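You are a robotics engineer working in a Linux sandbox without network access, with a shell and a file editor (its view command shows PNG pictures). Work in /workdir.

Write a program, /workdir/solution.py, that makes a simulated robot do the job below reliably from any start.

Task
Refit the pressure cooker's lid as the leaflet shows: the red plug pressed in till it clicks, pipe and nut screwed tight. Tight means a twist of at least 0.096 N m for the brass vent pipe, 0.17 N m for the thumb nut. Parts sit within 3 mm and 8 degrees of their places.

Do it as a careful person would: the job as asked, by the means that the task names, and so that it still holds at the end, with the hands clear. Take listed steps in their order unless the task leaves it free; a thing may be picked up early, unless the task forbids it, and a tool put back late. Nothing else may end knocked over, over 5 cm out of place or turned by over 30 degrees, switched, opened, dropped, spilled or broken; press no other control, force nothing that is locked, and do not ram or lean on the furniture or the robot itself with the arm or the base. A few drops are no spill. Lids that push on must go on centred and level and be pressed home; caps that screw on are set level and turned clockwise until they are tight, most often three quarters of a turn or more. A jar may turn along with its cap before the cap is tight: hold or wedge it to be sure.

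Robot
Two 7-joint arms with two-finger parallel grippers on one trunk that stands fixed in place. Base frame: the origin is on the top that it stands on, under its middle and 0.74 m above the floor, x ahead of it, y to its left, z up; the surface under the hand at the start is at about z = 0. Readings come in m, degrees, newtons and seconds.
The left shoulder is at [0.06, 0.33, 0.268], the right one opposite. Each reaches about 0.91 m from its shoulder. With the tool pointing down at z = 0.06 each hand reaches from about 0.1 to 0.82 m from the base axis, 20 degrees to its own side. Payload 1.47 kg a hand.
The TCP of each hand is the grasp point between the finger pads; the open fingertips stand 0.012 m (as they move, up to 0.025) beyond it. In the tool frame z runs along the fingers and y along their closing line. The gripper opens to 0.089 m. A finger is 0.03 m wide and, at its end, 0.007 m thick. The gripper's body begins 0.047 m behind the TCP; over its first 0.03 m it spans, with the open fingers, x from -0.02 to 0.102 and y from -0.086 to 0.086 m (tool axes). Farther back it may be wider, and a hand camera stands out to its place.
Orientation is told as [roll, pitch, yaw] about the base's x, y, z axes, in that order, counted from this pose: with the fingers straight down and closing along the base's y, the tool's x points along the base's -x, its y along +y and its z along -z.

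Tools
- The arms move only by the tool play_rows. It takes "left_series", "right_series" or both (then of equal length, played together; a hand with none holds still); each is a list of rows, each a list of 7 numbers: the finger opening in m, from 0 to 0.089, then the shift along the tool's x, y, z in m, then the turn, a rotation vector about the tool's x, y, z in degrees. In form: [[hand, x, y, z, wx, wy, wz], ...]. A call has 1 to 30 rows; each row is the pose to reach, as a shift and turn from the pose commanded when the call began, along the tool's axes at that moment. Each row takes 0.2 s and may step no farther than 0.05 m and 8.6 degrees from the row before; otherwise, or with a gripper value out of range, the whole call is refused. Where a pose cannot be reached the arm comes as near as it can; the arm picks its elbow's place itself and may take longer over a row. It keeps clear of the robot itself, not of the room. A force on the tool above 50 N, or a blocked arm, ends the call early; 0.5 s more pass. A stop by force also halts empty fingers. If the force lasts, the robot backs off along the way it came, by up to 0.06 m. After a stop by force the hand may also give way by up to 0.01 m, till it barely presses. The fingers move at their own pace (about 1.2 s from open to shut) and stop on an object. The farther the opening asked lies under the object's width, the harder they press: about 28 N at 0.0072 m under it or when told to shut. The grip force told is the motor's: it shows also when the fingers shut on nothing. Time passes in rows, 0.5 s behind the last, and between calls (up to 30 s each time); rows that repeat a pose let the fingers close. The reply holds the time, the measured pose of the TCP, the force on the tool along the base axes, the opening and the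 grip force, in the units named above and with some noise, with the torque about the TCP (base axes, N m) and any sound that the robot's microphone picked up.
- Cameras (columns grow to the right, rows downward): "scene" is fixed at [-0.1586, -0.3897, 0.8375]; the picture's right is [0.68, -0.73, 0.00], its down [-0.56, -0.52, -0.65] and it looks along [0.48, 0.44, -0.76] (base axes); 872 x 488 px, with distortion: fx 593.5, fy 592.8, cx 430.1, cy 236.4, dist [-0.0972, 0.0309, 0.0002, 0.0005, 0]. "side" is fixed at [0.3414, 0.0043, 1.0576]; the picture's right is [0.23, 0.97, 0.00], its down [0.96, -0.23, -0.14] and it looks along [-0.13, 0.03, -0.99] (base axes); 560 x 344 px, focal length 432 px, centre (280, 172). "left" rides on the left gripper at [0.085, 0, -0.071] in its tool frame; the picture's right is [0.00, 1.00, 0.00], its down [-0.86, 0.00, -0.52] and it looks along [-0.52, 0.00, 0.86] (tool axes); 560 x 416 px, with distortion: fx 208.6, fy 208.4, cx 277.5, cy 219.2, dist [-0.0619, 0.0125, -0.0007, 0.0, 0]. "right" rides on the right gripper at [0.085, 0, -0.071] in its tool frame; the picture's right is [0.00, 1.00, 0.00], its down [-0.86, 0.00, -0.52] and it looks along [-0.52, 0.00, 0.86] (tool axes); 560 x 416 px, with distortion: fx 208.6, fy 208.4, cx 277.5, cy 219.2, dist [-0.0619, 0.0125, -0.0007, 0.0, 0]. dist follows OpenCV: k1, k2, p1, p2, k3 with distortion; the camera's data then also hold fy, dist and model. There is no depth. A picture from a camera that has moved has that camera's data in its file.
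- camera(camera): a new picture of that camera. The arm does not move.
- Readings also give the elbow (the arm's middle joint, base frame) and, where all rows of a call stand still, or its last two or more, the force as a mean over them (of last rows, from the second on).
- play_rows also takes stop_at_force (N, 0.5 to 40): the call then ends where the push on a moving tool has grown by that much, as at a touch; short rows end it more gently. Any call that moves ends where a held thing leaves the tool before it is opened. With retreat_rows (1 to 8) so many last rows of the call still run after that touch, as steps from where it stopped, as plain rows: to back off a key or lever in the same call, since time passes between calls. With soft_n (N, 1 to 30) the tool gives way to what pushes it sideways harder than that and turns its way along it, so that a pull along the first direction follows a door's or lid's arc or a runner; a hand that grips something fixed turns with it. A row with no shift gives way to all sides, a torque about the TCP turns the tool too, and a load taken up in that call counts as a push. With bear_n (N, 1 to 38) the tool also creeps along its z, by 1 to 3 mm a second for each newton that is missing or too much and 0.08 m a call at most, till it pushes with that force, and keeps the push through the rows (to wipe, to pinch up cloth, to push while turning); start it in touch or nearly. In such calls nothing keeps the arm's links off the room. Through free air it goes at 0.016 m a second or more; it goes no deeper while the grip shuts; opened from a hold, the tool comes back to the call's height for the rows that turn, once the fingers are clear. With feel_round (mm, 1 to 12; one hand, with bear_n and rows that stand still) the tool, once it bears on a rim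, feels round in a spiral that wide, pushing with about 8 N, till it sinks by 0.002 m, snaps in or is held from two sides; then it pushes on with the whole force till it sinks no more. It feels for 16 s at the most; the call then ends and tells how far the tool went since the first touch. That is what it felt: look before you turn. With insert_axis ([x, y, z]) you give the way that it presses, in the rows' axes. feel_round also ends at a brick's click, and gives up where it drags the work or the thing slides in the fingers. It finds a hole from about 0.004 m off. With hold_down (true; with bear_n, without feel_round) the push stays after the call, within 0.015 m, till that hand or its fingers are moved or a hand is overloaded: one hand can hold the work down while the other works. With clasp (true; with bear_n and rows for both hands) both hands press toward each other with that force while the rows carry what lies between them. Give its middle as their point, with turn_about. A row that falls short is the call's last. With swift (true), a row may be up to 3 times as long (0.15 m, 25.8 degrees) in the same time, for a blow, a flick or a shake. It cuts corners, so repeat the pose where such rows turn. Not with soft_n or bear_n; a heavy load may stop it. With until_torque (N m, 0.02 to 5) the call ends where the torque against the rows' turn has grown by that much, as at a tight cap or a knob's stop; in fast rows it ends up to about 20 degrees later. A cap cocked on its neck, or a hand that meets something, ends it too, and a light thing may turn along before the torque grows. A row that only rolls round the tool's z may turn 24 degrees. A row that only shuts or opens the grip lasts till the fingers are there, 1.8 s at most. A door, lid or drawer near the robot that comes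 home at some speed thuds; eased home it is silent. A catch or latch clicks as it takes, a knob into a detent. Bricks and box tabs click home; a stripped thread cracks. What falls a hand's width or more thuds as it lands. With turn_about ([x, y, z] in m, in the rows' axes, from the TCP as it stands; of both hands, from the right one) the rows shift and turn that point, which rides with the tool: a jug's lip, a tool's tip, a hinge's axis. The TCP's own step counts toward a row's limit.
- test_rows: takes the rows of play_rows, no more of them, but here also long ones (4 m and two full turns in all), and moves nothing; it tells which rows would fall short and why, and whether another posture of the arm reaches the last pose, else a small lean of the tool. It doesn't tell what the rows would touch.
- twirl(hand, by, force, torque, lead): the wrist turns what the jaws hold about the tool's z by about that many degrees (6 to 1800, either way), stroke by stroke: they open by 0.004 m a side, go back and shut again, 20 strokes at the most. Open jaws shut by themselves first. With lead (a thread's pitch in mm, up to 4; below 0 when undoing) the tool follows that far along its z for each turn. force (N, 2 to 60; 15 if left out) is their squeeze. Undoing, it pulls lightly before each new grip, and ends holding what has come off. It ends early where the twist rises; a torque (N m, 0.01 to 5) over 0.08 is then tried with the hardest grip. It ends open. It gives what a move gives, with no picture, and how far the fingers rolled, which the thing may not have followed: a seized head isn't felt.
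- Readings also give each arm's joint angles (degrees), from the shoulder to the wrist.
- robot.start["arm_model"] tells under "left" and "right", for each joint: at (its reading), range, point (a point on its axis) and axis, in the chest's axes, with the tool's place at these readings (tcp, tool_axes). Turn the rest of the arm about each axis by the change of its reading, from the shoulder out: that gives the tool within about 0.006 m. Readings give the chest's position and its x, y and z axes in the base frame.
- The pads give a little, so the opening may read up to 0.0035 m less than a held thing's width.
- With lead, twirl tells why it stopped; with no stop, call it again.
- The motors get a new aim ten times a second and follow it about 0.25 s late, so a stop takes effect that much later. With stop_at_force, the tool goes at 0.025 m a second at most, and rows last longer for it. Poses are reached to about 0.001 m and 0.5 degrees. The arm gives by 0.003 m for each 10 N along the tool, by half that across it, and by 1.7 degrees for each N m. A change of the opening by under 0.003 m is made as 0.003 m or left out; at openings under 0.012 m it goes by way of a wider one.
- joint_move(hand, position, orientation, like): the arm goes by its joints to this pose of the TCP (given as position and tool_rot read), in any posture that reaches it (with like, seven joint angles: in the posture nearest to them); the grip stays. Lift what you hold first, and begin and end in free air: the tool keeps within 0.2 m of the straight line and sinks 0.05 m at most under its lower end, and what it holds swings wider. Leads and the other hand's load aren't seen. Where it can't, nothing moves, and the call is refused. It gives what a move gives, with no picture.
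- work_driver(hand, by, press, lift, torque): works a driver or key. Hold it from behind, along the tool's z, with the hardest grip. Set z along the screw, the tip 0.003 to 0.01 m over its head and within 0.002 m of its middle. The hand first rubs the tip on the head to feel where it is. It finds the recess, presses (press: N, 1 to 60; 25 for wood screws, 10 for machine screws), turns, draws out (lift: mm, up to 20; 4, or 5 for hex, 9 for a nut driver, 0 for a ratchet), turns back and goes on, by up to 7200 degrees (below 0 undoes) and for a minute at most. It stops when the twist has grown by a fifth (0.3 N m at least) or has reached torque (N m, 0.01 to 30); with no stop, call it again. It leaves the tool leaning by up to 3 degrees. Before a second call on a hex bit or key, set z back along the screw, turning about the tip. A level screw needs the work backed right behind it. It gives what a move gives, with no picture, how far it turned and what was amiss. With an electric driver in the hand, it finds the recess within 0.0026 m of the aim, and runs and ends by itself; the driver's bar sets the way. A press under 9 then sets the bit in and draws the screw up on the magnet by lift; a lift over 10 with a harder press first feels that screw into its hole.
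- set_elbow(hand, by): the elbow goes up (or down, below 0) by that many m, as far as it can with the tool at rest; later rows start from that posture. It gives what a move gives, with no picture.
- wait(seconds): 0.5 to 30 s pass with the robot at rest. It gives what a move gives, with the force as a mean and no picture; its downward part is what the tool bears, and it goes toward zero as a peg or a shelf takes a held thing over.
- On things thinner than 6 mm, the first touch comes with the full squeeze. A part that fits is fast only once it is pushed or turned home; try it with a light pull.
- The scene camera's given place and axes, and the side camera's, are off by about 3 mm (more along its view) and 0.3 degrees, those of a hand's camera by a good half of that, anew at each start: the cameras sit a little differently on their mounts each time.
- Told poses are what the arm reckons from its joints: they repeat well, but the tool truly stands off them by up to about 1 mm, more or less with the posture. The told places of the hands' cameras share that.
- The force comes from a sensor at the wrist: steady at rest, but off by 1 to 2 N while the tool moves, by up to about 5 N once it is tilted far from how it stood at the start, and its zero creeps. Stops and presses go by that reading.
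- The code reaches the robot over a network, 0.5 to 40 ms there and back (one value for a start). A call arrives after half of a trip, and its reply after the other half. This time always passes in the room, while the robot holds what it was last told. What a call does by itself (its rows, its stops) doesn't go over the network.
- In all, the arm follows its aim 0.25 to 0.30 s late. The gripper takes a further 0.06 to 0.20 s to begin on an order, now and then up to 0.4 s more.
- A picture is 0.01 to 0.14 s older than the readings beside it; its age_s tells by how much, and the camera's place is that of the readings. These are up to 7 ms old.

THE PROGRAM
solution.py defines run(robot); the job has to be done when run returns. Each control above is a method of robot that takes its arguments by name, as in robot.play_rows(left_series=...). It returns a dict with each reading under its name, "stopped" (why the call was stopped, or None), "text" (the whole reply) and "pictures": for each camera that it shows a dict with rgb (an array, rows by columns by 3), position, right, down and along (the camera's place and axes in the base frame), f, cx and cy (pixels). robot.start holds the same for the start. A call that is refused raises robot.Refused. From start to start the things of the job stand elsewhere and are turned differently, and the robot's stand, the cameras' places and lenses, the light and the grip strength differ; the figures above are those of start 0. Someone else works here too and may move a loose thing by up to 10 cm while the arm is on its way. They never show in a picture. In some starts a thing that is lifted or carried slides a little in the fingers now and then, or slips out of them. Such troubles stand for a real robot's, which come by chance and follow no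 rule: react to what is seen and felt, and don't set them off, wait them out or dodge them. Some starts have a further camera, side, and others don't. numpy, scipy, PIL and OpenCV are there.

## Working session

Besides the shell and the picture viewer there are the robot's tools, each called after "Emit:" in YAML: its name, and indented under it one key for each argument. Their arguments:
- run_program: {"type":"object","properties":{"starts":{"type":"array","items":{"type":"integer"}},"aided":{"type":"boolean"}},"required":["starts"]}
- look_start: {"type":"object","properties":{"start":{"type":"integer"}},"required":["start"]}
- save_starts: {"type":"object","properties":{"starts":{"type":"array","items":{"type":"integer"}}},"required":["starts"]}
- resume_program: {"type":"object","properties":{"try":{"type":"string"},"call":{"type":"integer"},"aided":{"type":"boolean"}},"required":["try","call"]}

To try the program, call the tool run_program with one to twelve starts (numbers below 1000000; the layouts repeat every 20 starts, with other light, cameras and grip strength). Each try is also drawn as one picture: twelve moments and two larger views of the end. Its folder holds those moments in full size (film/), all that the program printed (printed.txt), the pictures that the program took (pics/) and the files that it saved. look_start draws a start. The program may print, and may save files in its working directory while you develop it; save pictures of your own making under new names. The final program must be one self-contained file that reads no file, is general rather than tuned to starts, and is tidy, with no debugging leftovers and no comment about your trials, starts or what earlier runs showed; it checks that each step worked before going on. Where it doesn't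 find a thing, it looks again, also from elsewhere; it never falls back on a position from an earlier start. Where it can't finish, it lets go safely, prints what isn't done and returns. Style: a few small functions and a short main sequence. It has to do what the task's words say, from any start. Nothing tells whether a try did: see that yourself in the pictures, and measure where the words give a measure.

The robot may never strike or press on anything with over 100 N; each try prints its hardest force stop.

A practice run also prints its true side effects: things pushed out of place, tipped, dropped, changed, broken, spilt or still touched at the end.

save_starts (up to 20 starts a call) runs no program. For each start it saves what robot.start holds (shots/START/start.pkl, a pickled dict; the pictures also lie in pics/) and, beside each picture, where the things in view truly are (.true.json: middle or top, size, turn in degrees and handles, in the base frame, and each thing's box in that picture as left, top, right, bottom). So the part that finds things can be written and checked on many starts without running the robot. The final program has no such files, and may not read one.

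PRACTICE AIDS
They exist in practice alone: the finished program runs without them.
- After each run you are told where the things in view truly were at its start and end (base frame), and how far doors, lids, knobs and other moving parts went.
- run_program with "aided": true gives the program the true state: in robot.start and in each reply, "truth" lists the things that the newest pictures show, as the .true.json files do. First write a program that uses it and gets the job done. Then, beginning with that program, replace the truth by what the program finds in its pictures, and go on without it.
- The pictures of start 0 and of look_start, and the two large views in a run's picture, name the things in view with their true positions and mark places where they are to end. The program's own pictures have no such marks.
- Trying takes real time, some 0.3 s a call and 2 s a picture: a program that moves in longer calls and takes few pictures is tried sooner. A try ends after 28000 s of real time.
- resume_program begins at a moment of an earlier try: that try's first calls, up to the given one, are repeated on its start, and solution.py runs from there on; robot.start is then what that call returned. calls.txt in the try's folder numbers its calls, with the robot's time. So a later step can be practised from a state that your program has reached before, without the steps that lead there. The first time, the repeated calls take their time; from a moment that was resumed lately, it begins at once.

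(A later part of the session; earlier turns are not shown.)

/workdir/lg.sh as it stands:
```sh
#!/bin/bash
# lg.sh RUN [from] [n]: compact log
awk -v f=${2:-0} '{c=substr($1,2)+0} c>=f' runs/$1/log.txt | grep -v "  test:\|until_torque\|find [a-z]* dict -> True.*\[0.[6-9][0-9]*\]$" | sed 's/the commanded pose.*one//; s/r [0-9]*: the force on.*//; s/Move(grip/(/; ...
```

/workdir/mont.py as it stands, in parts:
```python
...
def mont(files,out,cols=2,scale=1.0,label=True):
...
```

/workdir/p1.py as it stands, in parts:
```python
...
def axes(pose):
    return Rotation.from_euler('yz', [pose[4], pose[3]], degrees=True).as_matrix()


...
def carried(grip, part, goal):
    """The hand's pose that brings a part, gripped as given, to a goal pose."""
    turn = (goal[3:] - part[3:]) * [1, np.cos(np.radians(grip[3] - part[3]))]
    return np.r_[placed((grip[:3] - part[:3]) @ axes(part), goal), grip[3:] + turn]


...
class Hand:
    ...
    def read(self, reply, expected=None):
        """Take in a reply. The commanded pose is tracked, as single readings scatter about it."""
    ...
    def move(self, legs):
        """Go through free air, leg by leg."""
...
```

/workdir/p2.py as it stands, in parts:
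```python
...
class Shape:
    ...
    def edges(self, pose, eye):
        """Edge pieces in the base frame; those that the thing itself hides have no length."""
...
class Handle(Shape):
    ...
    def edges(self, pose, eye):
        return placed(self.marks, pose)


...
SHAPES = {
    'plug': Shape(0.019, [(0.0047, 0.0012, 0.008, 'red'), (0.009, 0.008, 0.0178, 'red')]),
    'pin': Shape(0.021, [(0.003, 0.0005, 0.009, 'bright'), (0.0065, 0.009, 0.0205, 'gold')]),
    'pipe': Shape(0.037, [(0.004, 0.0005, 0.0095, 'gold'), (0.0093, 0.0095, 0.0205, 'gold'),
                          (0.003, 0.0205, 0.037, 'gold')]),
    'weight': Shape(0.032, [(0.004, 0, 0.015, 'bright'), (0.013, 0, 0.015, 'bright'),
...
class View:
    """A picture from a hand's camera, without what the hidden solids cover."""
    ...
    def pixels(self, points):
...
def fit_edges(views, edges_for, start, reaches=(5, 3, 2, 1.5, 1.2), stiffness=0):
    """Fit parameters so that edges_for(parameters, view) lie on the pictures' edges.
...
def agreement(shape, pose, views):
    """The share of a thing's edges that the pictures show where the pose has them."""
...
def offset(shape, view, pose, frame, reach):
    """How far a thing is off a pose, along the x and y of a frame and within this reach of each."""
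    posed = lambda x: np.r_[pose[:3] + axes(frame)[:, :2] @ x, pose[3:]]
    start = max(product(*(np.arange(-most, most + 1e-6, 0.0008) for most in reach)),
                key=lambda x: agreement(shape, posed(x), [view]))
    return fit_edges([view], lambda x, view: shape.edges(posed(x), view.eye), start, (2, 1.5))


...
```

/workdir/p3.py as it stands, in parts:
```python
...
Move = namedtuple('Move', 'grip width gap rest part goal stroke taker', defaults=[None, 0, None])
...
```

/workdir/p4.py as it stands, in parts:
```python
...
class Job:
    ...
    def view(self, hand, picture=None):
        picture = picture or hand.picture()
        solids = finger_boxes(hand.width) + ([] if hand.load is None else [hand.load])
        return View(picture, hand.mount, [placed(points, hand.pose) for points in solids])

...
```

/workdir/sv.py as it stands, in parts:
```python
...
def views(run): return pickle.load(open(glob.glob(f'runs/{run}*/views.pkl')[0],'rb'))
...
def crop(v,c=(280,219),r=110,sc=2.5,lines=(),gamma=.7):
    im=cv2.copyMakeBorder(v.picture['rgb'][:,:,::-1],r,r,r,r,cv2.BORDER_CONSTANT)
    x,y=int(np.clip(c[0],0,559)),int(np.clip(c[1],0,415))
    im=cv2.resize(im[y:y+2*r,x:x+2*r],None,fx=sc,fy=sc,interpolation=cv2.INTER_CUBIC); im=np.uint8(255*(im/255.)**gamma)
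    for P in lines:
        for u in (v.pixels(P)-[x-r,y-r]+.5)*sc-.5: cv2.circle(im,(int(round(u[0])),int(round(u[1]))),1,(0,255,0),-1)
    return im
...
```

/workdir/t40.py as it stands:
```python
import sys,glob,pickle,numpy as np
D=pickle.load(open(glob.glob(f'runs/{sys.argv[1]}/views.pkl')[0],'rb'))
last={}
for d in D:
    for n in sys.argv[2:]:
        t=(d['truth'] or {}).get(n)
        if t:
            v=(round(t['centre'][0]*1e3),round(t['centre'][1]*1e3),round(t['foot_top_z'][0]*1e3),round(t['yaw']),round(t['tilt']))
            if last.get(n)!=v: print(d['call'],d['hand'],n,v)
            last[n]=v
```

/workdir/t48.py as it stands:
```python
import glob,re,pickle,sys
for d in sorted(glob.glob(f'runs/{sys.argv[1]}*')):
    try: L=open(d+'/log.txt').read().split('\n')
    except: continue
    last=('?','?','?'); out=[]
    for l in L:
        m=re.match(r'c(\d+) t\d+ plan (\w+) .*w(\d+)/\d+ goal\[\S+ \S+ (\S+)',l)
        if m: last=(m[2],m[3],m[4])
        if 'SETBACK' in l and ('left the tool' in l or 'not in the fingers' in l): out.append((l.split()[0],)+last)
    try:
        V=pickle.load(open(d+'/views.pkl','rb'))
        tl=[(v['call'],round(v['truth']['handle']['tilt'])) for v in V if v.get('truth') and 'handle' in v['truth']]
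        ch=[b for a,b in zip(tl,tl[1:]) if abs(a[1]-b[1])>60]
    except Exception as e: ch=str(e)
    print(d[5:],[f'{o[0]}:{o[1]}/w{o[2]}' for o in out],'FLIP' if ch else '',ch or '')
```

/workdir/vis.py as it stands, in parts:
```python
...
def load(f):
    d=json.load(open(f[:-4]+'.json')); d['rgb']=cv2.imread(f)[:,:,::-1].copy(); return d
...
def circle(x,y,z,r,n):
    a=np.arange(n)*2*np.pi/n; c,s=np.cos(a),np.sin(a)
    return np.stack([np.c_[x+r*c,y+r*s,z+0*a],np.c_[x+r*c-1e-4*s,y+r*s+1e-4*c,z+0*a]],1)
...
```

```bash
cd /workdir; python3 t48.py 034; python3 t40.py 034_start75 handle | head -12; grep -n "handle" runs/034_start75/log.txt | grep -v "test:" | sed -n 2,14p | cut -c1-200;  W=170 ./lg.sh 034_start78 70 48
```

```text
034_start60 []  
034_start61 []  
034_start62 ['c375:handle/w31', 'c506:nut/w25']  
034_start63 ['c190:pipe/w6', 'c281:pipe/w19', 'c554:nut/w25']  
034_start64 ['c191:pipe/w19', 'c240:pipe/w19']  
034_start65 ['c303:handle/w28', 'c381:nut/w25'] FLIP [(308, 180)]
034_start66 []  
034_start67 ['c76:plug/w18']  
034_start69 ['c336:weight/w29']  
034_start73 ['c182:pipe/w6', 'c252:pipe/w6', 'c432:weight/w29', 'c556:handle/w31']  
034_start75 ['c96:plug/w18', 'c410:weight/w29', 'c607:handle/w28'] FLIP [(612, 90)]
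034_start78 []  
8 left handle (341, -419, 0, 121, 0)
573 left handle (371, 29, 0, -41, 0)
597 left handle (372, 31, 0, 46, 0)
603 left handle (372, 32, 0, 46, 0)
612 left handle (360, 34, -3, 52, 90)
39:c126 t181 find handle dict -> True [337.0 -412.9 8.0 120.8 0] <handle 341 -419 f0 y121 t0> [0.64]
118:c441 t612 find handle dict -> True [336.7 -413.0 8.0 121.1 0] <handle 341 -419 f0 y121 t0> [0.64]
144:c537 t732 plan handle False -> (R Move(grip[336.7 -413.0 28.0 121.1 0] w31/45 goal[370.0 30.0 8.0 319.2 0] 0)) 
145:c542 t738 find handle list -> True [342.3 -420.6 8.0 120.5 0] <handle 341 -419 f0 y121 t0> [0.81]
146:c549 t747 pick R handle -> Move(grip[342.2 -420.3 28.4 120.7 0] w31/45 goal[370.0 30.0 8.0 319.2 0] 0) w 0.0312
150:c567 t768 plan handle False -> (L Move(grip[370.0 30.0 28.0 139.2 0] w31/45 goal[370.0 30.0 8.0 406.0 0] 0)) 
151:c573 t777 find handle list -> True [370.3 30.5 8.0 319.8 0] <handle 371 29 f0 y-41 t0> [0.79]
152:c581 t786 pick L handle -> Move(grip[370.2 30.6 27.8 139.8 0] w31/45 goal[370.0 30.0 8.0 406.0 0] 0) w 0.0312
154:c590 t795 plan handle False -> (L Move(grip[335.2 -5.9 28.0 46.0 0] w28/42 goal[184.2 -227.0 38.0 -132.9 0] 0)) 
155:c597 t805 find handle list -> True [371.3 31.7 8.0 405.9 0] <handle 372 31 f0 y46 t0> [0.78]
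156:c605 t814 pick L handle -> Move(grip[336.6 -4.0 28.2 45.6 -0] w28/42 goal[184.2 -227.0 38.0 -132.9 0] 0) w 0.0279
161:c636 t860 find handle dict -> False None <handle 360 34 f-3 y52 t90> [0.0, 0.47, 0.0, 0.0]
165:c663 t908 find handle dict -> False None <handle 360 34 f-3 y52 t90> [0.47, 0.0, 0.0, 0.0]
c86 t129 plan plug False -> (L ([192.1 266.4 34.6 150.0 -35] w18/32 goal[250.0 60.0 9.5 -114.9 0] 0)) 
c91 t137 find plug list -> True [185.8 269.7 9.5 0.0 0] <plug 185 270 f0 y-28 t0> [0.79]
c99 t147 pick L plug -> ([192.4 266.0 35.0 149.9 -35] w18/32 goal[250.0 60.0 9.5 -114.9 0] 0) w 0.0175
c106 t157 put_down 
c108 t157 plan plug False -> (L ([250.0 60.0 34.5 125.1 0] w18/32 goal[354.2 147.0 38.5 -91.9 0] 0)) 
c114 t164 find plug list -> True [251.2 60.7 9.5 -114.9 0] <plug 251 61 f0 y-142 t0> [0.89]
c124 t175 pick L plug -> ([251.5 60.8 34.5 125.3 0] w18/32 goal[354.2 147.0 38.5 -91.9 0] 0) w 0.0175
c128 t178 sight_lid L View -> True [394.7 122.8 13.2 -71.0 0] <lid 395 123 f0 y-71 t0> agree 0.82
c132 t181 aim -> [353.1 149.4 63.5 148.3 0] <plug 352 150 f49 y-119 t0>[354.0 147.0 58.7 -91.8 -0] off [-3.7  0.8] slide [0. 0.]
c136 t186      {'stop_at_force': 3} [352.8 149.3  70.5] 148.4 F [0.1, 0.0, 0.7] Mz -0.01 gap 0.0182 
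c137 t188      {'bear_n': 6} [354.  149.1  70.4] 148.3 F [-1.7, -0.5, 7.7] Mz 0.0 gap 0.0182 
c138 t197      {'bear_n': 7, 'feel_round': 3} [354.9 151.1  64.3] 148.4 F [0.3, -0.4, 1.6] Mz -0.01 gap 0.0182 r 10: it sank and bears again, or is hel
c138 t197 insert [353.1 149.4 63.5 148.3 0] -> True [354.9 151.1 64.3 148.4 0]
c143 t203      {'stop_at_force': 2.5} [354.9 147.7  76.3] 148.3 F [0.0, 0.5, 1.2] Mz 0.0 gap 0.0 
c143 t203 touch L plug -> 0.0043 
c144 t204 SETBACK the plug is not home (0.0, 0.0888)
c176 t262 plan plug False -> (L ([353.5 151.8 65.8 154.0 0] w18/32 goal[351.0 153.3 38.5 -76.3 0] 0)) 
c180 t268 find plug list -> True [355.8 150.4 40.8 -71.0 0] <plug 354 152 f29 y-116 t19> [0.75]
c191 t281 pick L plug -> ([355.5 150.2 66.2 153.7 -0] w18/32 goal[351.0 153.3 38.5 -76.3 0] 0) w 0.0182
c194 t283 sight_lid L View -> True [391.0 128.6 13.2 -71.6 0] <lid 392 129 f0 y-71 t0> agree 0.81
c198 t286 aim -> [352.7 152.9 63.9 148.5 -0] <plug 350 154 f47 y-122 t20>[350.9 152.8 58.5 -76.3 0] off [2.3 0.8] slide [0. 0.]
c202 t290      {'stop_at_force': 3} [352.8 152.9  69.5] 148.9 F [0.3, 0.0, 0.2] Mz 0.0 gap 0.0182 
c203 t293      {'bear_n': 6} [354.5 151.8  67.4] 148.8 F [1.2, -1.4, 3.8] Mz 0.01 gap 0.0182 
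c203 t293 insert [352.7 152.9 63.9 148.5 -0] -> True [354.5 151.8 67.4 148.8 0]
c208 t300      {'stop_at_force': 2.5} [351.5 153.6  76.3] 148.8 F [0.0, 0.4, 1.2] Mz 0.0 gap 0.0 
c208 t300 touch L plug -> 0.0043 
c209 t301 SETBACK the plug is not home (0.0, 0.0888)
c240 t356 plan plug False -> (L ([353.3 151.4 65.8 153.4 0] w18/32 goal[350.7 154.2 38.5 -76.2 0] 0)) 
c244 t362 find plug list -> True [356.3 150.4 40.8 -71.6 0] <plug 353 152 f28 y-122 t25> [0.71]
c254 t374 pick L plug -> ([356.5 150.2 66.3 153.3 -0] w18/32 goal[350.7 154.2 38.5 -76.2 0] 0) w 0.0185
c257 t376 sight_lid L View -> True [390.4 129.4 13.2 -71.8 0] <lid 391 129 f0 y-71 t0> agree 0.80
c261 t379 aim -> [352.9 152.7 64.0 148.8 -0] <plug 350 155 f47 y-127 t25>[350.6 154.2 58.8 -76.0 0] off [ 3.6 -0.1] slide [0. 0.]
c265 t383      {'stop_at_force': 3} [353.5 152.9  69. ] 148.9 F [-0.1, -0.4, 0.6] Mz -0.01 gap 0.0185 
c266 t386      {'bear_n': 6} [354.5 151.5  67.7] 148.9 F [1.1, -1.5, 3.4] Mz -0.02 gap 0.0185 
c266 t386 insert [352.9 152.7 64.0 148.8 -0] -> True [354.5 151.5 67.7 148.9 -0]
c271 t392      {'stop_at_force': 2.5} [351.3 155.3  78. ] 148.9 F [0.1, 0.1, 1.0] Mz 0.0 gap 0.0 
c271 t392 touch L plug -> 0.0060 
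c272 t393 SETBACK the plug is not home (0.0, 0.0888)
c303 t451 plan plug False -> (L ([352.6 151.5 67.5 153.2 0] w18/32 goal[350.3 154.4 38.5 -76.2 0] 0)) 
c308 t458 find plug list -> True [355.8 149.8 42.5 -71.8 0] <plug 353 152 f29 y-129 t36> [0.74]
c318 t471 pick L plug -> ([356.2 149.8 67.7 153.4 0] w18/32 goal[350.3 154.4 38.5 -76.2 0] 0) w 0.0188
c321 t473 sight_lid L View -> True [390.4 129.4 13.2 -71.9 0] <lid 391 130 f0 y-71 t0> agree 0.78
c325 t476 aim -> [352.5 153.3 63.7 149.1 0] <plug 350 156 f45 y-133 t36>[350.6 154.2 58.9 -76.3 0] off [ 2.2 -0. ] slide [0. 0.]
c328 t479      {'stop_at_force': 3} [352.8 153.4  70.3] 149.4 F [0.1, -0.3, 0.1] Mz 0.0 gap 0.0188 
c329 t482      {'bear_n': 6} [354.  152.5  69.2] 149.3 F [0.0, -1.6, 5.8] Mz 0.0 gap 0.0188 
c330 t499      {'bear_n': 7, 'feel_round': 3} [354.7 154.3  66.4] 149.7 F [-1.0, -2.4, 7.2] Mz 0.0 gap 0.0175 
c330 t499 insert [352.5 153.3 63.7 149.1 0] -> True [354.7 154.3 66.4 149.7 0]
c336 t506      {'stop_at_force': 2.5} [350.6 154.7  79. ] 149.2 F [0.2, 0.0, 1.0] Mz -0.01 gap 0.0 
```

```bash
cd /workdir && python3 - <<'E'
import pickle,cv2,numpy as np
for run,calls in (('034_start65',None),('033_start42',None),('034_start75',None)):
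    V=pickle.load(open(f'runs/{run}/views.pkl','rb')); seen=set()
    for v in V:
        t=(v.get('truth') or {}).get('handle')
        if t and t['foot_top_z'][0]<.005 and round(t['tilt']) not in seen:
            seen.add(round(t['tilt'])); print(run,v['call'],{k:x for k,x in t.items() if k not in('box','name')})
V=pickle.load(open('runs/034_start75/views.pkl','rb'))
exec(open('p1.py').read()+open('p2.py').read())
ims=[]
c=np.array([.360,.034,.016])
S=[]
for v in V:
    if 610<v['call']<1500:
        w=View(v['picture'],v['mount']); u=w.pixels(c[None])[0]; d=np.linalg.norm(w.eye-c)
        if 60<u[0]<500 and 60<u[1]<330: S.append((d,v['call'],u,v))
S.sort(key=lambda s:s[0]); got=[]
for d,call,u,v in S:
    key=tuple(np.round(v['pose'][[0,1,3]]/[.02,.02,20]))
    if key in got: continue
    got.append(key)
    im=cv2.copyMakeBorder(v['picture']['rgb'],100,100,100,100,0); x,y=int(u[0])+100,int(u[1])+100
    ims.append(cv2.resize(np.uint8(255*(im[y-75:y+75,x-75:x+75]/255.)**.55),None,fx=3,fy=3,interpolation=cv2.INTER_CUBIC))
    if len(ims)==6: break
cv2.imwrite('v/a.png',np.vstack([np.hstack(ims[:3]),np.hstack(ims[3:6])])[...,::-1])
E
```

```text
034_start65 8 {'centre': [0.231, -0.146, 0.008], 'size': [0.163, 0.034, 0.016], 'yaw': 104.0, 'tilt': 0, 'foot_top_z': [0.0, 0.016]}
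034_start65 308 {'centre': [0.207, -0.181, 0.008], 'size': [0.163, 0.034, 0.016], 'yaw': 125.0, 'tilt': 180, 'foot_top_z': [0.0, 0.016]}
033_start42 8 {'centre': [0.226, -0.208, 0.008], 'size': [0.163, 0.034, 0.016], 'yaw': 28.0, 'tilt': 0, 'foot_top_z': [0.0, 0.016]}
033_start42 478 {'centre': [0.277, -0.18, 0.008], 'size': [0.163, 0.034, 0.016], 'yaw': 20.0, 'tilt': 180, 'foot_top_z': [0.0, 0.016]}
034_start75 8 {'centre': [0.341, -0.419, 0.008], 'size': [0.163, 0.034, 0.016], 'yaw': 121.0, 'tilt': 0, 'foot_top_z': [0.0, 0.016]}
034_start75 612 {'centre': [0.36, 0.034, 0.016], 'size': [0.163, 0.034, 0.016], 'yaw': 52.0, 'tilt': 90, 'foot_top_z': [-0.003, 0.034]}
```

View /workdir/v/a.png

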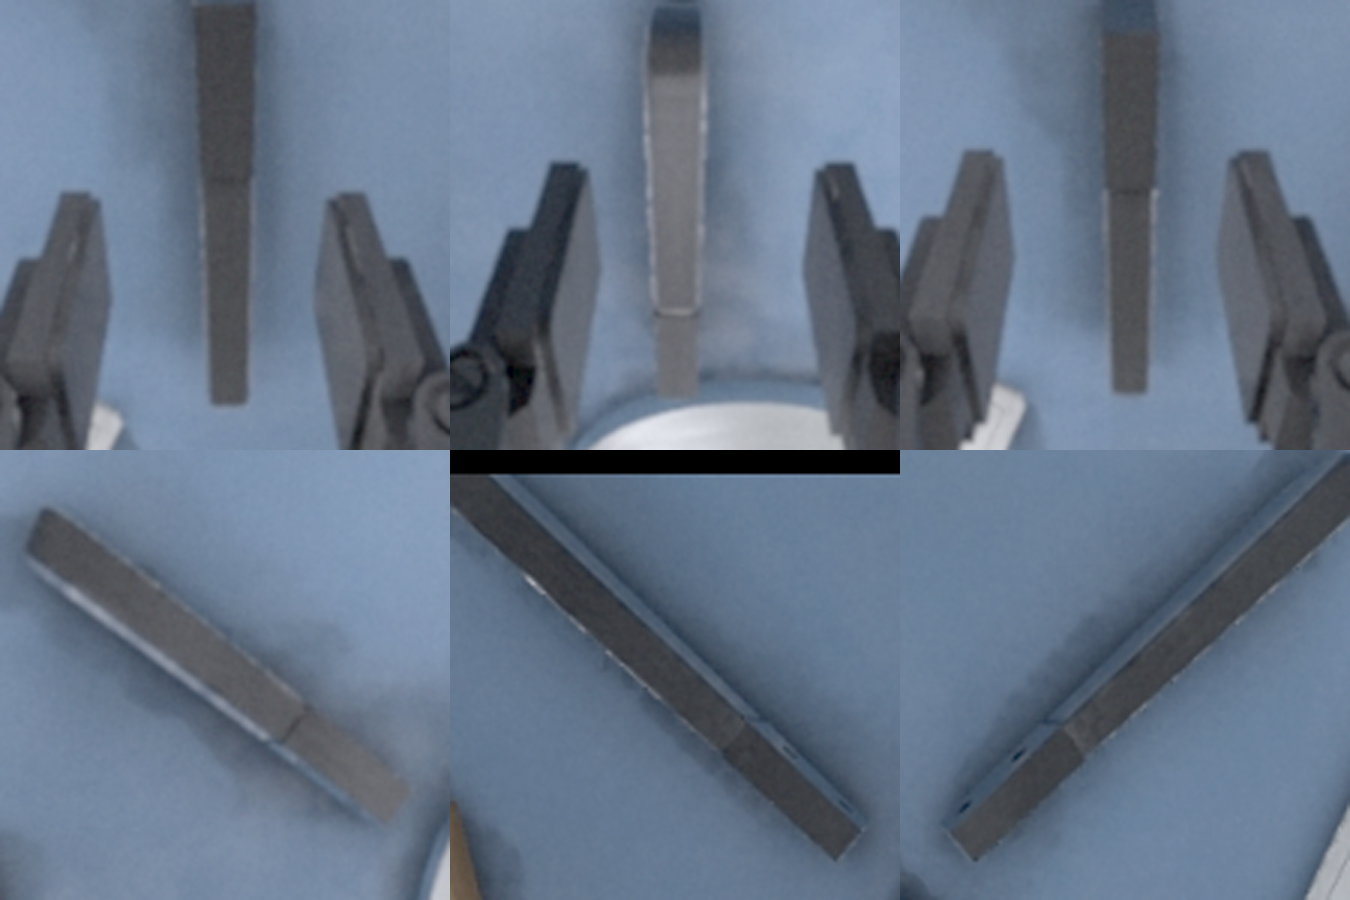

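```bash
cd /workdir && for r in 034_start65 034_start60 034_start62 034_start66; do grep -A5 "aim -> .*<handle" runs/$r/log.txt | grep -v "test:\|plan\|fit h" | cut -c1-160; python3 t40.py $r handle | tail -3 | tr '\n' ' '; echo; done; W=170 ./lg.sh 034_start64 235 24
```

```text
c362 t561 aim -> [350.8 139.3 57.9 81.0 0] <handle 359 189 f72 y81 t180>[359.0 189.3 79.8 81.3 0] off [ 0.  -0.4] slide [0. 0.]
c364 t564      {'stop_at_force': 3} [351.9 138.9  57.7] 81.1 F [0.1, 0.4, 0.4] Mz 0.02 gap 0.0279 r 10: the force on the tool changed by a
c364 t564 insert [350.8 139.3 57.9 81.0 0] -> True [351.9 138.9 57.7 81.1 -0]
c375 t580 find nut list -> True [396.3 -126.9 7.0 0.0 0] <nut 396 -127 f0 y51 t0> [0.81]
362 left handle (359, 189, 72, 81, 180) 375 right handle (359, 189, 21, 81, 175) 532 right handle (359, 191, 30, 81, 180) 
c324 t475 aim -> [196.2 -12.4 57.9 294.1 -0] <handle 175 34 f72 y115 t0>[175.3 34.0 80.5 114.6 -0] off [-1.9  0.3] slide [-0.  0.]
c327 t480      {'stop_at_force': 3} [196.3 -12.3  57.8] -65.9 F [-0.4, 0.7, 0.5] Mz 0.0 gap 0.028 r 10: the force on the tool changed by a
c327 t480 insert [196.2 -12.4 57.9 294.1 -0] -> True [196.3 -12.3 57.8 294.1 0]
c336 t488 find nut list -> True [286.4 -224.7 7.0 0.0 0] <nut 287 -224 f0 y157 t0> [0.86]
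324 right handle (175, 34, 72, 115, 0) 336 right handle (175, 35, 22, 114, 5) 449 right handle (175, 36, 30, 114, 0) 
c463 t642 aim -> [258.9 -60.0 58.1 307.2 -0] <handle 289 -101 f72 y-52 t0>[289.4 -101.5 80.1 307.0 -0] off [ 0.9 -0.6] slide [-0.  -0.2]
c465 t644      {'stop_at_force': 3} [259.4 -59.4  87.9] -52.4 F [-0.5, 0.3, 0.3] Mz 0.01 gap 0.0279 r 3: the force on the tool changed by as
c466 t648      {'bear_n': 6} [259.7 -59.6  57.9] -52.4 F [-1.8, -0.7, 6.3] Mz 0.04 gap 0.0279 
c466 t648 insert [258.9 -60.0 58.1 307.2 -0] -> True [259.7 -59.6 57.9 307.6 -0]
496 right handle (290, -100, 21, -52, 5) 663 right handle (289, -100, 30, -52, 0) 698 left handle (313, -74, 30, -34, 0) 
c329 t475 aim -> [110.7 -121.0 57.9 182.4 0] <handle 61 -124 f71 y-177 t0>[61.6 -123.0 79.5 182.4 0] off [-0.4 -0.5] slide [0. 0.]
c333 t481      {'stop_at_force': 3} [ 111.  -120.9   57.7] -177.8 F [-0.3, 0.4, 0.4] Mz 0.0 gap 0.028 r 10: the force on the tool changed by a
c333 t481 insert [110.7 -121.0 57.9 182.4 0] -> True [111.0 -120.9 57.7 182.2 0]
c349 t500 find nut list -> True [415.3 -62.4 7.0 0.0 0] <nut 415 -62 f0 y9 t0> [0.82]
329 left handle (61, -124, 71, -177, 0) 349 left handle (61, -124, 22, -177, 5) 460 left handle (61, -124, 30, -178, 0) 
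c240 t353      {} [214.7 -94.9 112.6] -96.6 F [-0.7, -0.2, 0.1] Mz -0.01 gap 0.0 r 2: the held thing left the tool; the c
c240 t353 SETBACK the right hand did not get through: stopped in row 2 (right hand): the held thing left the tool;  (0.0259, 0.0)
c269 t398 find pipe dict -> True [219.5 -76.1 9.3 257.0 90] <pipe 218 -78 f-2 y-14 t90> [0.66, 0.0, 0.0, 0.0]
c273 t412 plan pipe False -> (R ([220.3 -72.6 28.0 257.0 0] w19/33 goal[220.0 -30.0 9.3 332.0 90] 0)) 
c279 t420 find pipe list -> True [219.7 -75.9 9.3 256.6 90] <pipe 218 -78 f-2 y-14 t90> [0.74]
c289 t431 pick R pipe -> ([220.6 -73.0 28.1 256.6 0] w19/33 goal[220.0 -30.0 9.3 332.0 90] 0) w 0.0185
c294 t438      {'stop_at_force': 4} [216.8 -28.6  27.9] -28.1 F [-0.4, -0.2, 0.2] Mz -0.01 gap 0.0185 
c296 t440 put_down 
c298 t440 plan pipe False -> (R ([243.0 -42.2 29.6 332.0 50] w6/26 goal[250.0 -30.0 18.5 327.7 0] 0)) 
c304 t446 find pipe list -> True [220.9 -31.1 9.3 333.4 90] <pipe 221 -32 f-2 y62 t90> [0.72]
c312 t456 pick R pipe -> ([244.6 -41.8 28.7 333.7 50] w6/26 goal[250.0 -30.0 18.5 327.7 0] 0) w 0.0066
c319 t464 put_down 
c321 t464 plan pipe False -> (R ([250.0 -30.0 36.5 237.7 0] w19/33 goal[394.5 -111.7 51.5 393.1 0] 180)) 
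c327 t471 find pipe list -> True [250.6 -28.7 18.5 327.7 0] <pipe 249 -30 f0 y68 t0> [0.8]
c337 t482 pick R pipe -> ([250.4 -29.0 37.0 237.8 0] w19/33 goal[394.5 -111.7 51.5 393.1 0] 180) w 0.0189
c341 t486 sight_lid R View -> True [394.0 -111.3 13.2 -145.2 0] <lid 393 -111 f0 y-145 t0> agree 0.78
c345 t489 aim -> [394.3 -112.0 76.7 303.3 0] <pipe 393 -111 f53 y134 t1>[393.6 -110.4 71.5 393.1 0] off [-0.5  0.1] slide [6.7 0. ]
c350 t495      {'bear_n': 6} [ 393.9 -111.3   70. ] -56.8 F [-1.8, -0.9, 3.3] Mz 0.0 gap 0.0189 
c351 t496 insert [394.3 -112.0 76.7 303.3 0] -> False [393.6 -112.1 144.1 303.2 0]
c354 t498 sight_lid R View -> True [394.5 -110.3 13.2 -145.1 0] <lid 393 -110 f0 y-145 t0> agree 0.74
c358 t501 aim -> [394.8 -111.0 76.7 303.3 0] <pipe 394 -111 f53 y135 t0>[394.8 -110.3 71.4 393.6 0] off [-0.5  0.1] slide [6.7 0. ]
c361 t506      {'bear_n': 6} [ 395.  -110.8   70.2] -56.8 F [-3.0, -1.8, 5.6] Mz -0.01 gap 0.0185 
c363 t507 insert [394.8 -111.0 76.7 303.3 0] -> False [395.9 -110.6 147.0 303.1 -0]
c363 t507 SETBACK the pipe does not go into its seat (0.0259, 0.0185)
```

```bash
cd /workdir && cat > t49.py <<'E'
"""note_hold pictures with the expected (red) and measured (green) part"""
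from rp import *
from sv import crop
o=[]
for spec in sys.argv[1:]:
    run,call=spec.split(':'); d=min((d for d in views(run) if d.get('ref')),key=lambda d:abs(d['call']-int(call)))
    v=View(d['picture'],d['mount']); move=Move(*d['ref']); name=d['held'][0]
    part=carried(move.part,move.grip,d['pose']); off=offset(SHAPES[name],v,part,d['pose'],(.0032,.0016))
    p2=part.copy(); p2[:3]+=axes(d['pose'])[:,:2]@off
    c=v.pixels(part[None,:3])[0]; r,sc=40,6
    im=crop(v,c,r,sc); raw=im.copy()
    for P,col in ((part,(0,0,255)),(p2,(0,255,0))):
        e=SHAPES[name].edges(P,v.eye); e=e[np.any(e[:,0]!=e[:,1],axis=1),0]
        for u in (v.pixels(e)-[int(c[0])-r,int(c[1])-r]+.5)*sc-.5: cv2.circle(im,(int(u[0]),int(u[1])),2,col,-1)
    print(spec,name,(off*1e3).round(1),agreement(SHAPES[name],part,[v]).round(2),agreement(SHAPES[name],p2,[v]).round(2),d['truth'].get(name,{}).get('centre'),part)
    o+=[raw,im]
mont(o,'v/a.png',2)
E
python3 t49.py 034_start78:122 034_start60:80; grep -h "aim ->" runs/03[34]*/log.txt | python3 -c "
import sys,re,numpy as np,collections
D=collections.defaultdict(list)
for l in sys.stdin:
    m=re.search(r'<(\w+) .*off \[\s*(\S+)\s+(\S+)\s*\]',l); 
    if m: D[m[1]].append(float(m[2]))
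for k,v in D.items(): print(k,np.sort(v))
"
```

```text
034_start78:122 plug [-3.7  0.8] 0.54 0.56 [0.251, 0.061, 0.01] [   0.2512    0.0607    0.0096 -114.8516    0.1493]
034_start60:80 plug [-0.4 -0.6] 0.57 0.67 [0.235, 0.083, 0.01] [0.2358 0.0828 0.0095 0.     0.    ]
plug [-3.7 -1.2 -1.1 -1.1 -0.7 -0.7 -0.7 -0.7 -0.7 -0.7 -0.5 -0.4 -0.4 -0.3
 -0.3 -0.3 -0.3 -0.3 -0.2 -0.2 -0.1 -0.1 -0.1 -0.   0.6  1.   2.2  2.3
  3.6]
pin [-1.3 -1.2 -0.8 -0.6 -0.5 -0.5 -0.4 -0.3 -0.2 -0.1 -0.1 -0.1 -0.1  0.
  0.1  0.1  0.1  0.2  0.2  0.2  0.3  0.4  0.8  0.9]
pipe [-1.9 -1.6 -1.3 -1.  -1.  -0.9 -0.9 -0.9 -0.8 -0.8 -0.7 -0.7 -0.6 -0.6
 -0.5 -0.5 -0.5 -0.5 -0.5 -0.4 -0.4 -0.4 -0.3 -0.3 -0.3 -0.1]
weight [-1.2 -1.1 -0.8 -0.4 -0.4 -0.3 -0.2 -0.2 -0.2 -0.1 -0.1 -0.1 -0.1  0.
  0.1  0.1  0.1  0.3  0.4  0.5  0.6  0.6  0.7  0.7]
handle [-2.4 -1.9 -1.1 -0.5 -0.4 -0.4 -0.4 -0.2 -0.1 -0.1  0.  -0.   0.2  0.2
  0.3  0.3  0.5  0.5  0.8  0.9  1.   4.7]
nut [-0.8 -0.5 -0.5 -0.4 -0.3 -0.2 -0.1 -0.  -0.   0.1  0.1  0.2  0.2  0.2
  0.2  0.3  0.3  0.4  0.4  0.4  0.5  0.5  0.7  0.8]
```

View /workdir/v/a.png

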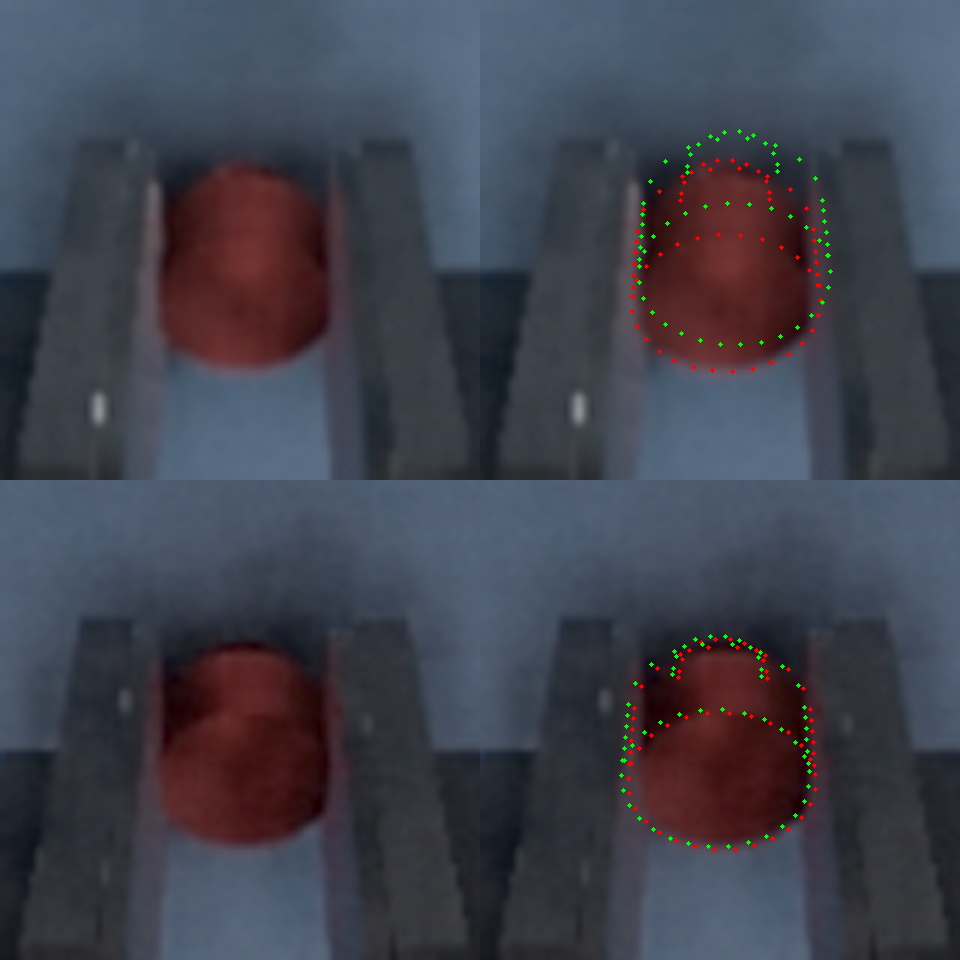

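```bash
cd /workdir && cat > t50.py <<'E'
from rp import *
def off2(shape, view, pose, frame, reach,pen):
    posed = lambda x: np.r_[pose[:3] + axes(frame)[:, :2] @ x, pose[3:]]
    start = max(product(*(np.arange(-most, most + 1e-6, 0.0008) for most in reach)),
                key=lambda x: agreement(shape, posed(x), [view])-pen*abs(x[0]))
    x=fit_edges([view], lambda x, view: shape.edges(posed(x), view.eye), start, (2, 1.5))
    return x,agreement(shape,posed(x),[view])
for run in sorted(glob.glob('runs/03[34]*')):
    for d in views(run[5:]):
        if not d.get('ref'): continue
        v=View(d['picture'],d['mount']); move=Move(*d['ref']); name=d['held'][0]
        part=carried(move.part,move.grip,d['pose'])
        a,qa=off2(SHAPES[name],v,part,d['pose'],(.0032,.0016),0); b,qb=off2(SHAPES[name],v,part,d['pose'],(.0032,.0016),30)
        t=(d['truth'] or {}).get(name)
        tr=((np.array(t['centre'])-part[:3])@axes(d['pose']))[:2]*1e3 if t else None
        if np.abs(a-b).max()>.0003 or abs(a[0])>.0015: print(run[5:],d['call'],name,(a*1e3).round(1),round(qa,2),(b*1e3).round(1),round(qb,2),'truth',None if tr is None else tr.round(1),t and t['tilt'])
E
python3 t50.py
```

```text
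033_start41 245 pipe [-1.6  0.1] 0.66 [-1.6  0.1] 0.66 truth [ 1.6 -0.7] 0
033_start50 399 handle [-2.4  0.2] 0.57 [-0.   0.2] 0.52 truth [-2.1 -0.3] 0
033_start52 193 pipe [-0.8  0. ] 0.6 [-0.4  0.1] 0.61 truth [0.1 0.2] 1
033_start57 198 pipe [-1.9  0.7] 0.59 [-1.8  0.8] 0.57 truth [0.7 0.3] 0
033_start57 284 weight [0.7 0.3] 0.6 [0.4 0.4] 0.6 truth [ 0.6 -0.4] 0
034_start60 313 handle [-1.9  0.3] 0.64 [-1.9  0.3] 0.64 truth [-0.8  0.1] 0
034_start62 451 handle [ 0.9 -0.6] 0.67 [ 0.3 -0.6] 0.65 truth [-0.5  1.4] 0
034_start64 542 handle [ 4.7 -0.6] 0.56 [ 0.9 -0.6] 0.45 truth [5.8 1. ] 0
034_start69 249 pipe [-0.5 -0.4] 0.59 [-0.3  0.2] 0.6 truth [ 0.8 -0.1] 0
034_start75 192 plug [-1.1 -0.5] 0.48 [-1.3  0.8] 0.53 truth [0.6 0.2] 0
034_start78 122 plug [-3.7  0.8] 0.56 [-0.3 -0.9] 0.58 truth [ 0.4 -0. ] 0
034_start78 189 plug [2.3 0.8] 0.54 [2.3 0.8] 0.54 truth [ 2.4 -0.2] 19
034_start78 252 plug [ 3.6 -0.1] 0.56 [-0.5 -1.3] 0.45 truth [3.7 0.1] 25
034_start78 316 plug [ 2.2 -0. ] 0.59 [ 2.2 -0. ] 0.59 truth [ 2.5 -1.1] 37
034_start78 381 plug [-0.7 -1.7] 0.53 [-0.5  0.9] 0.52 truth [ 3.9 -0.3] 61
```

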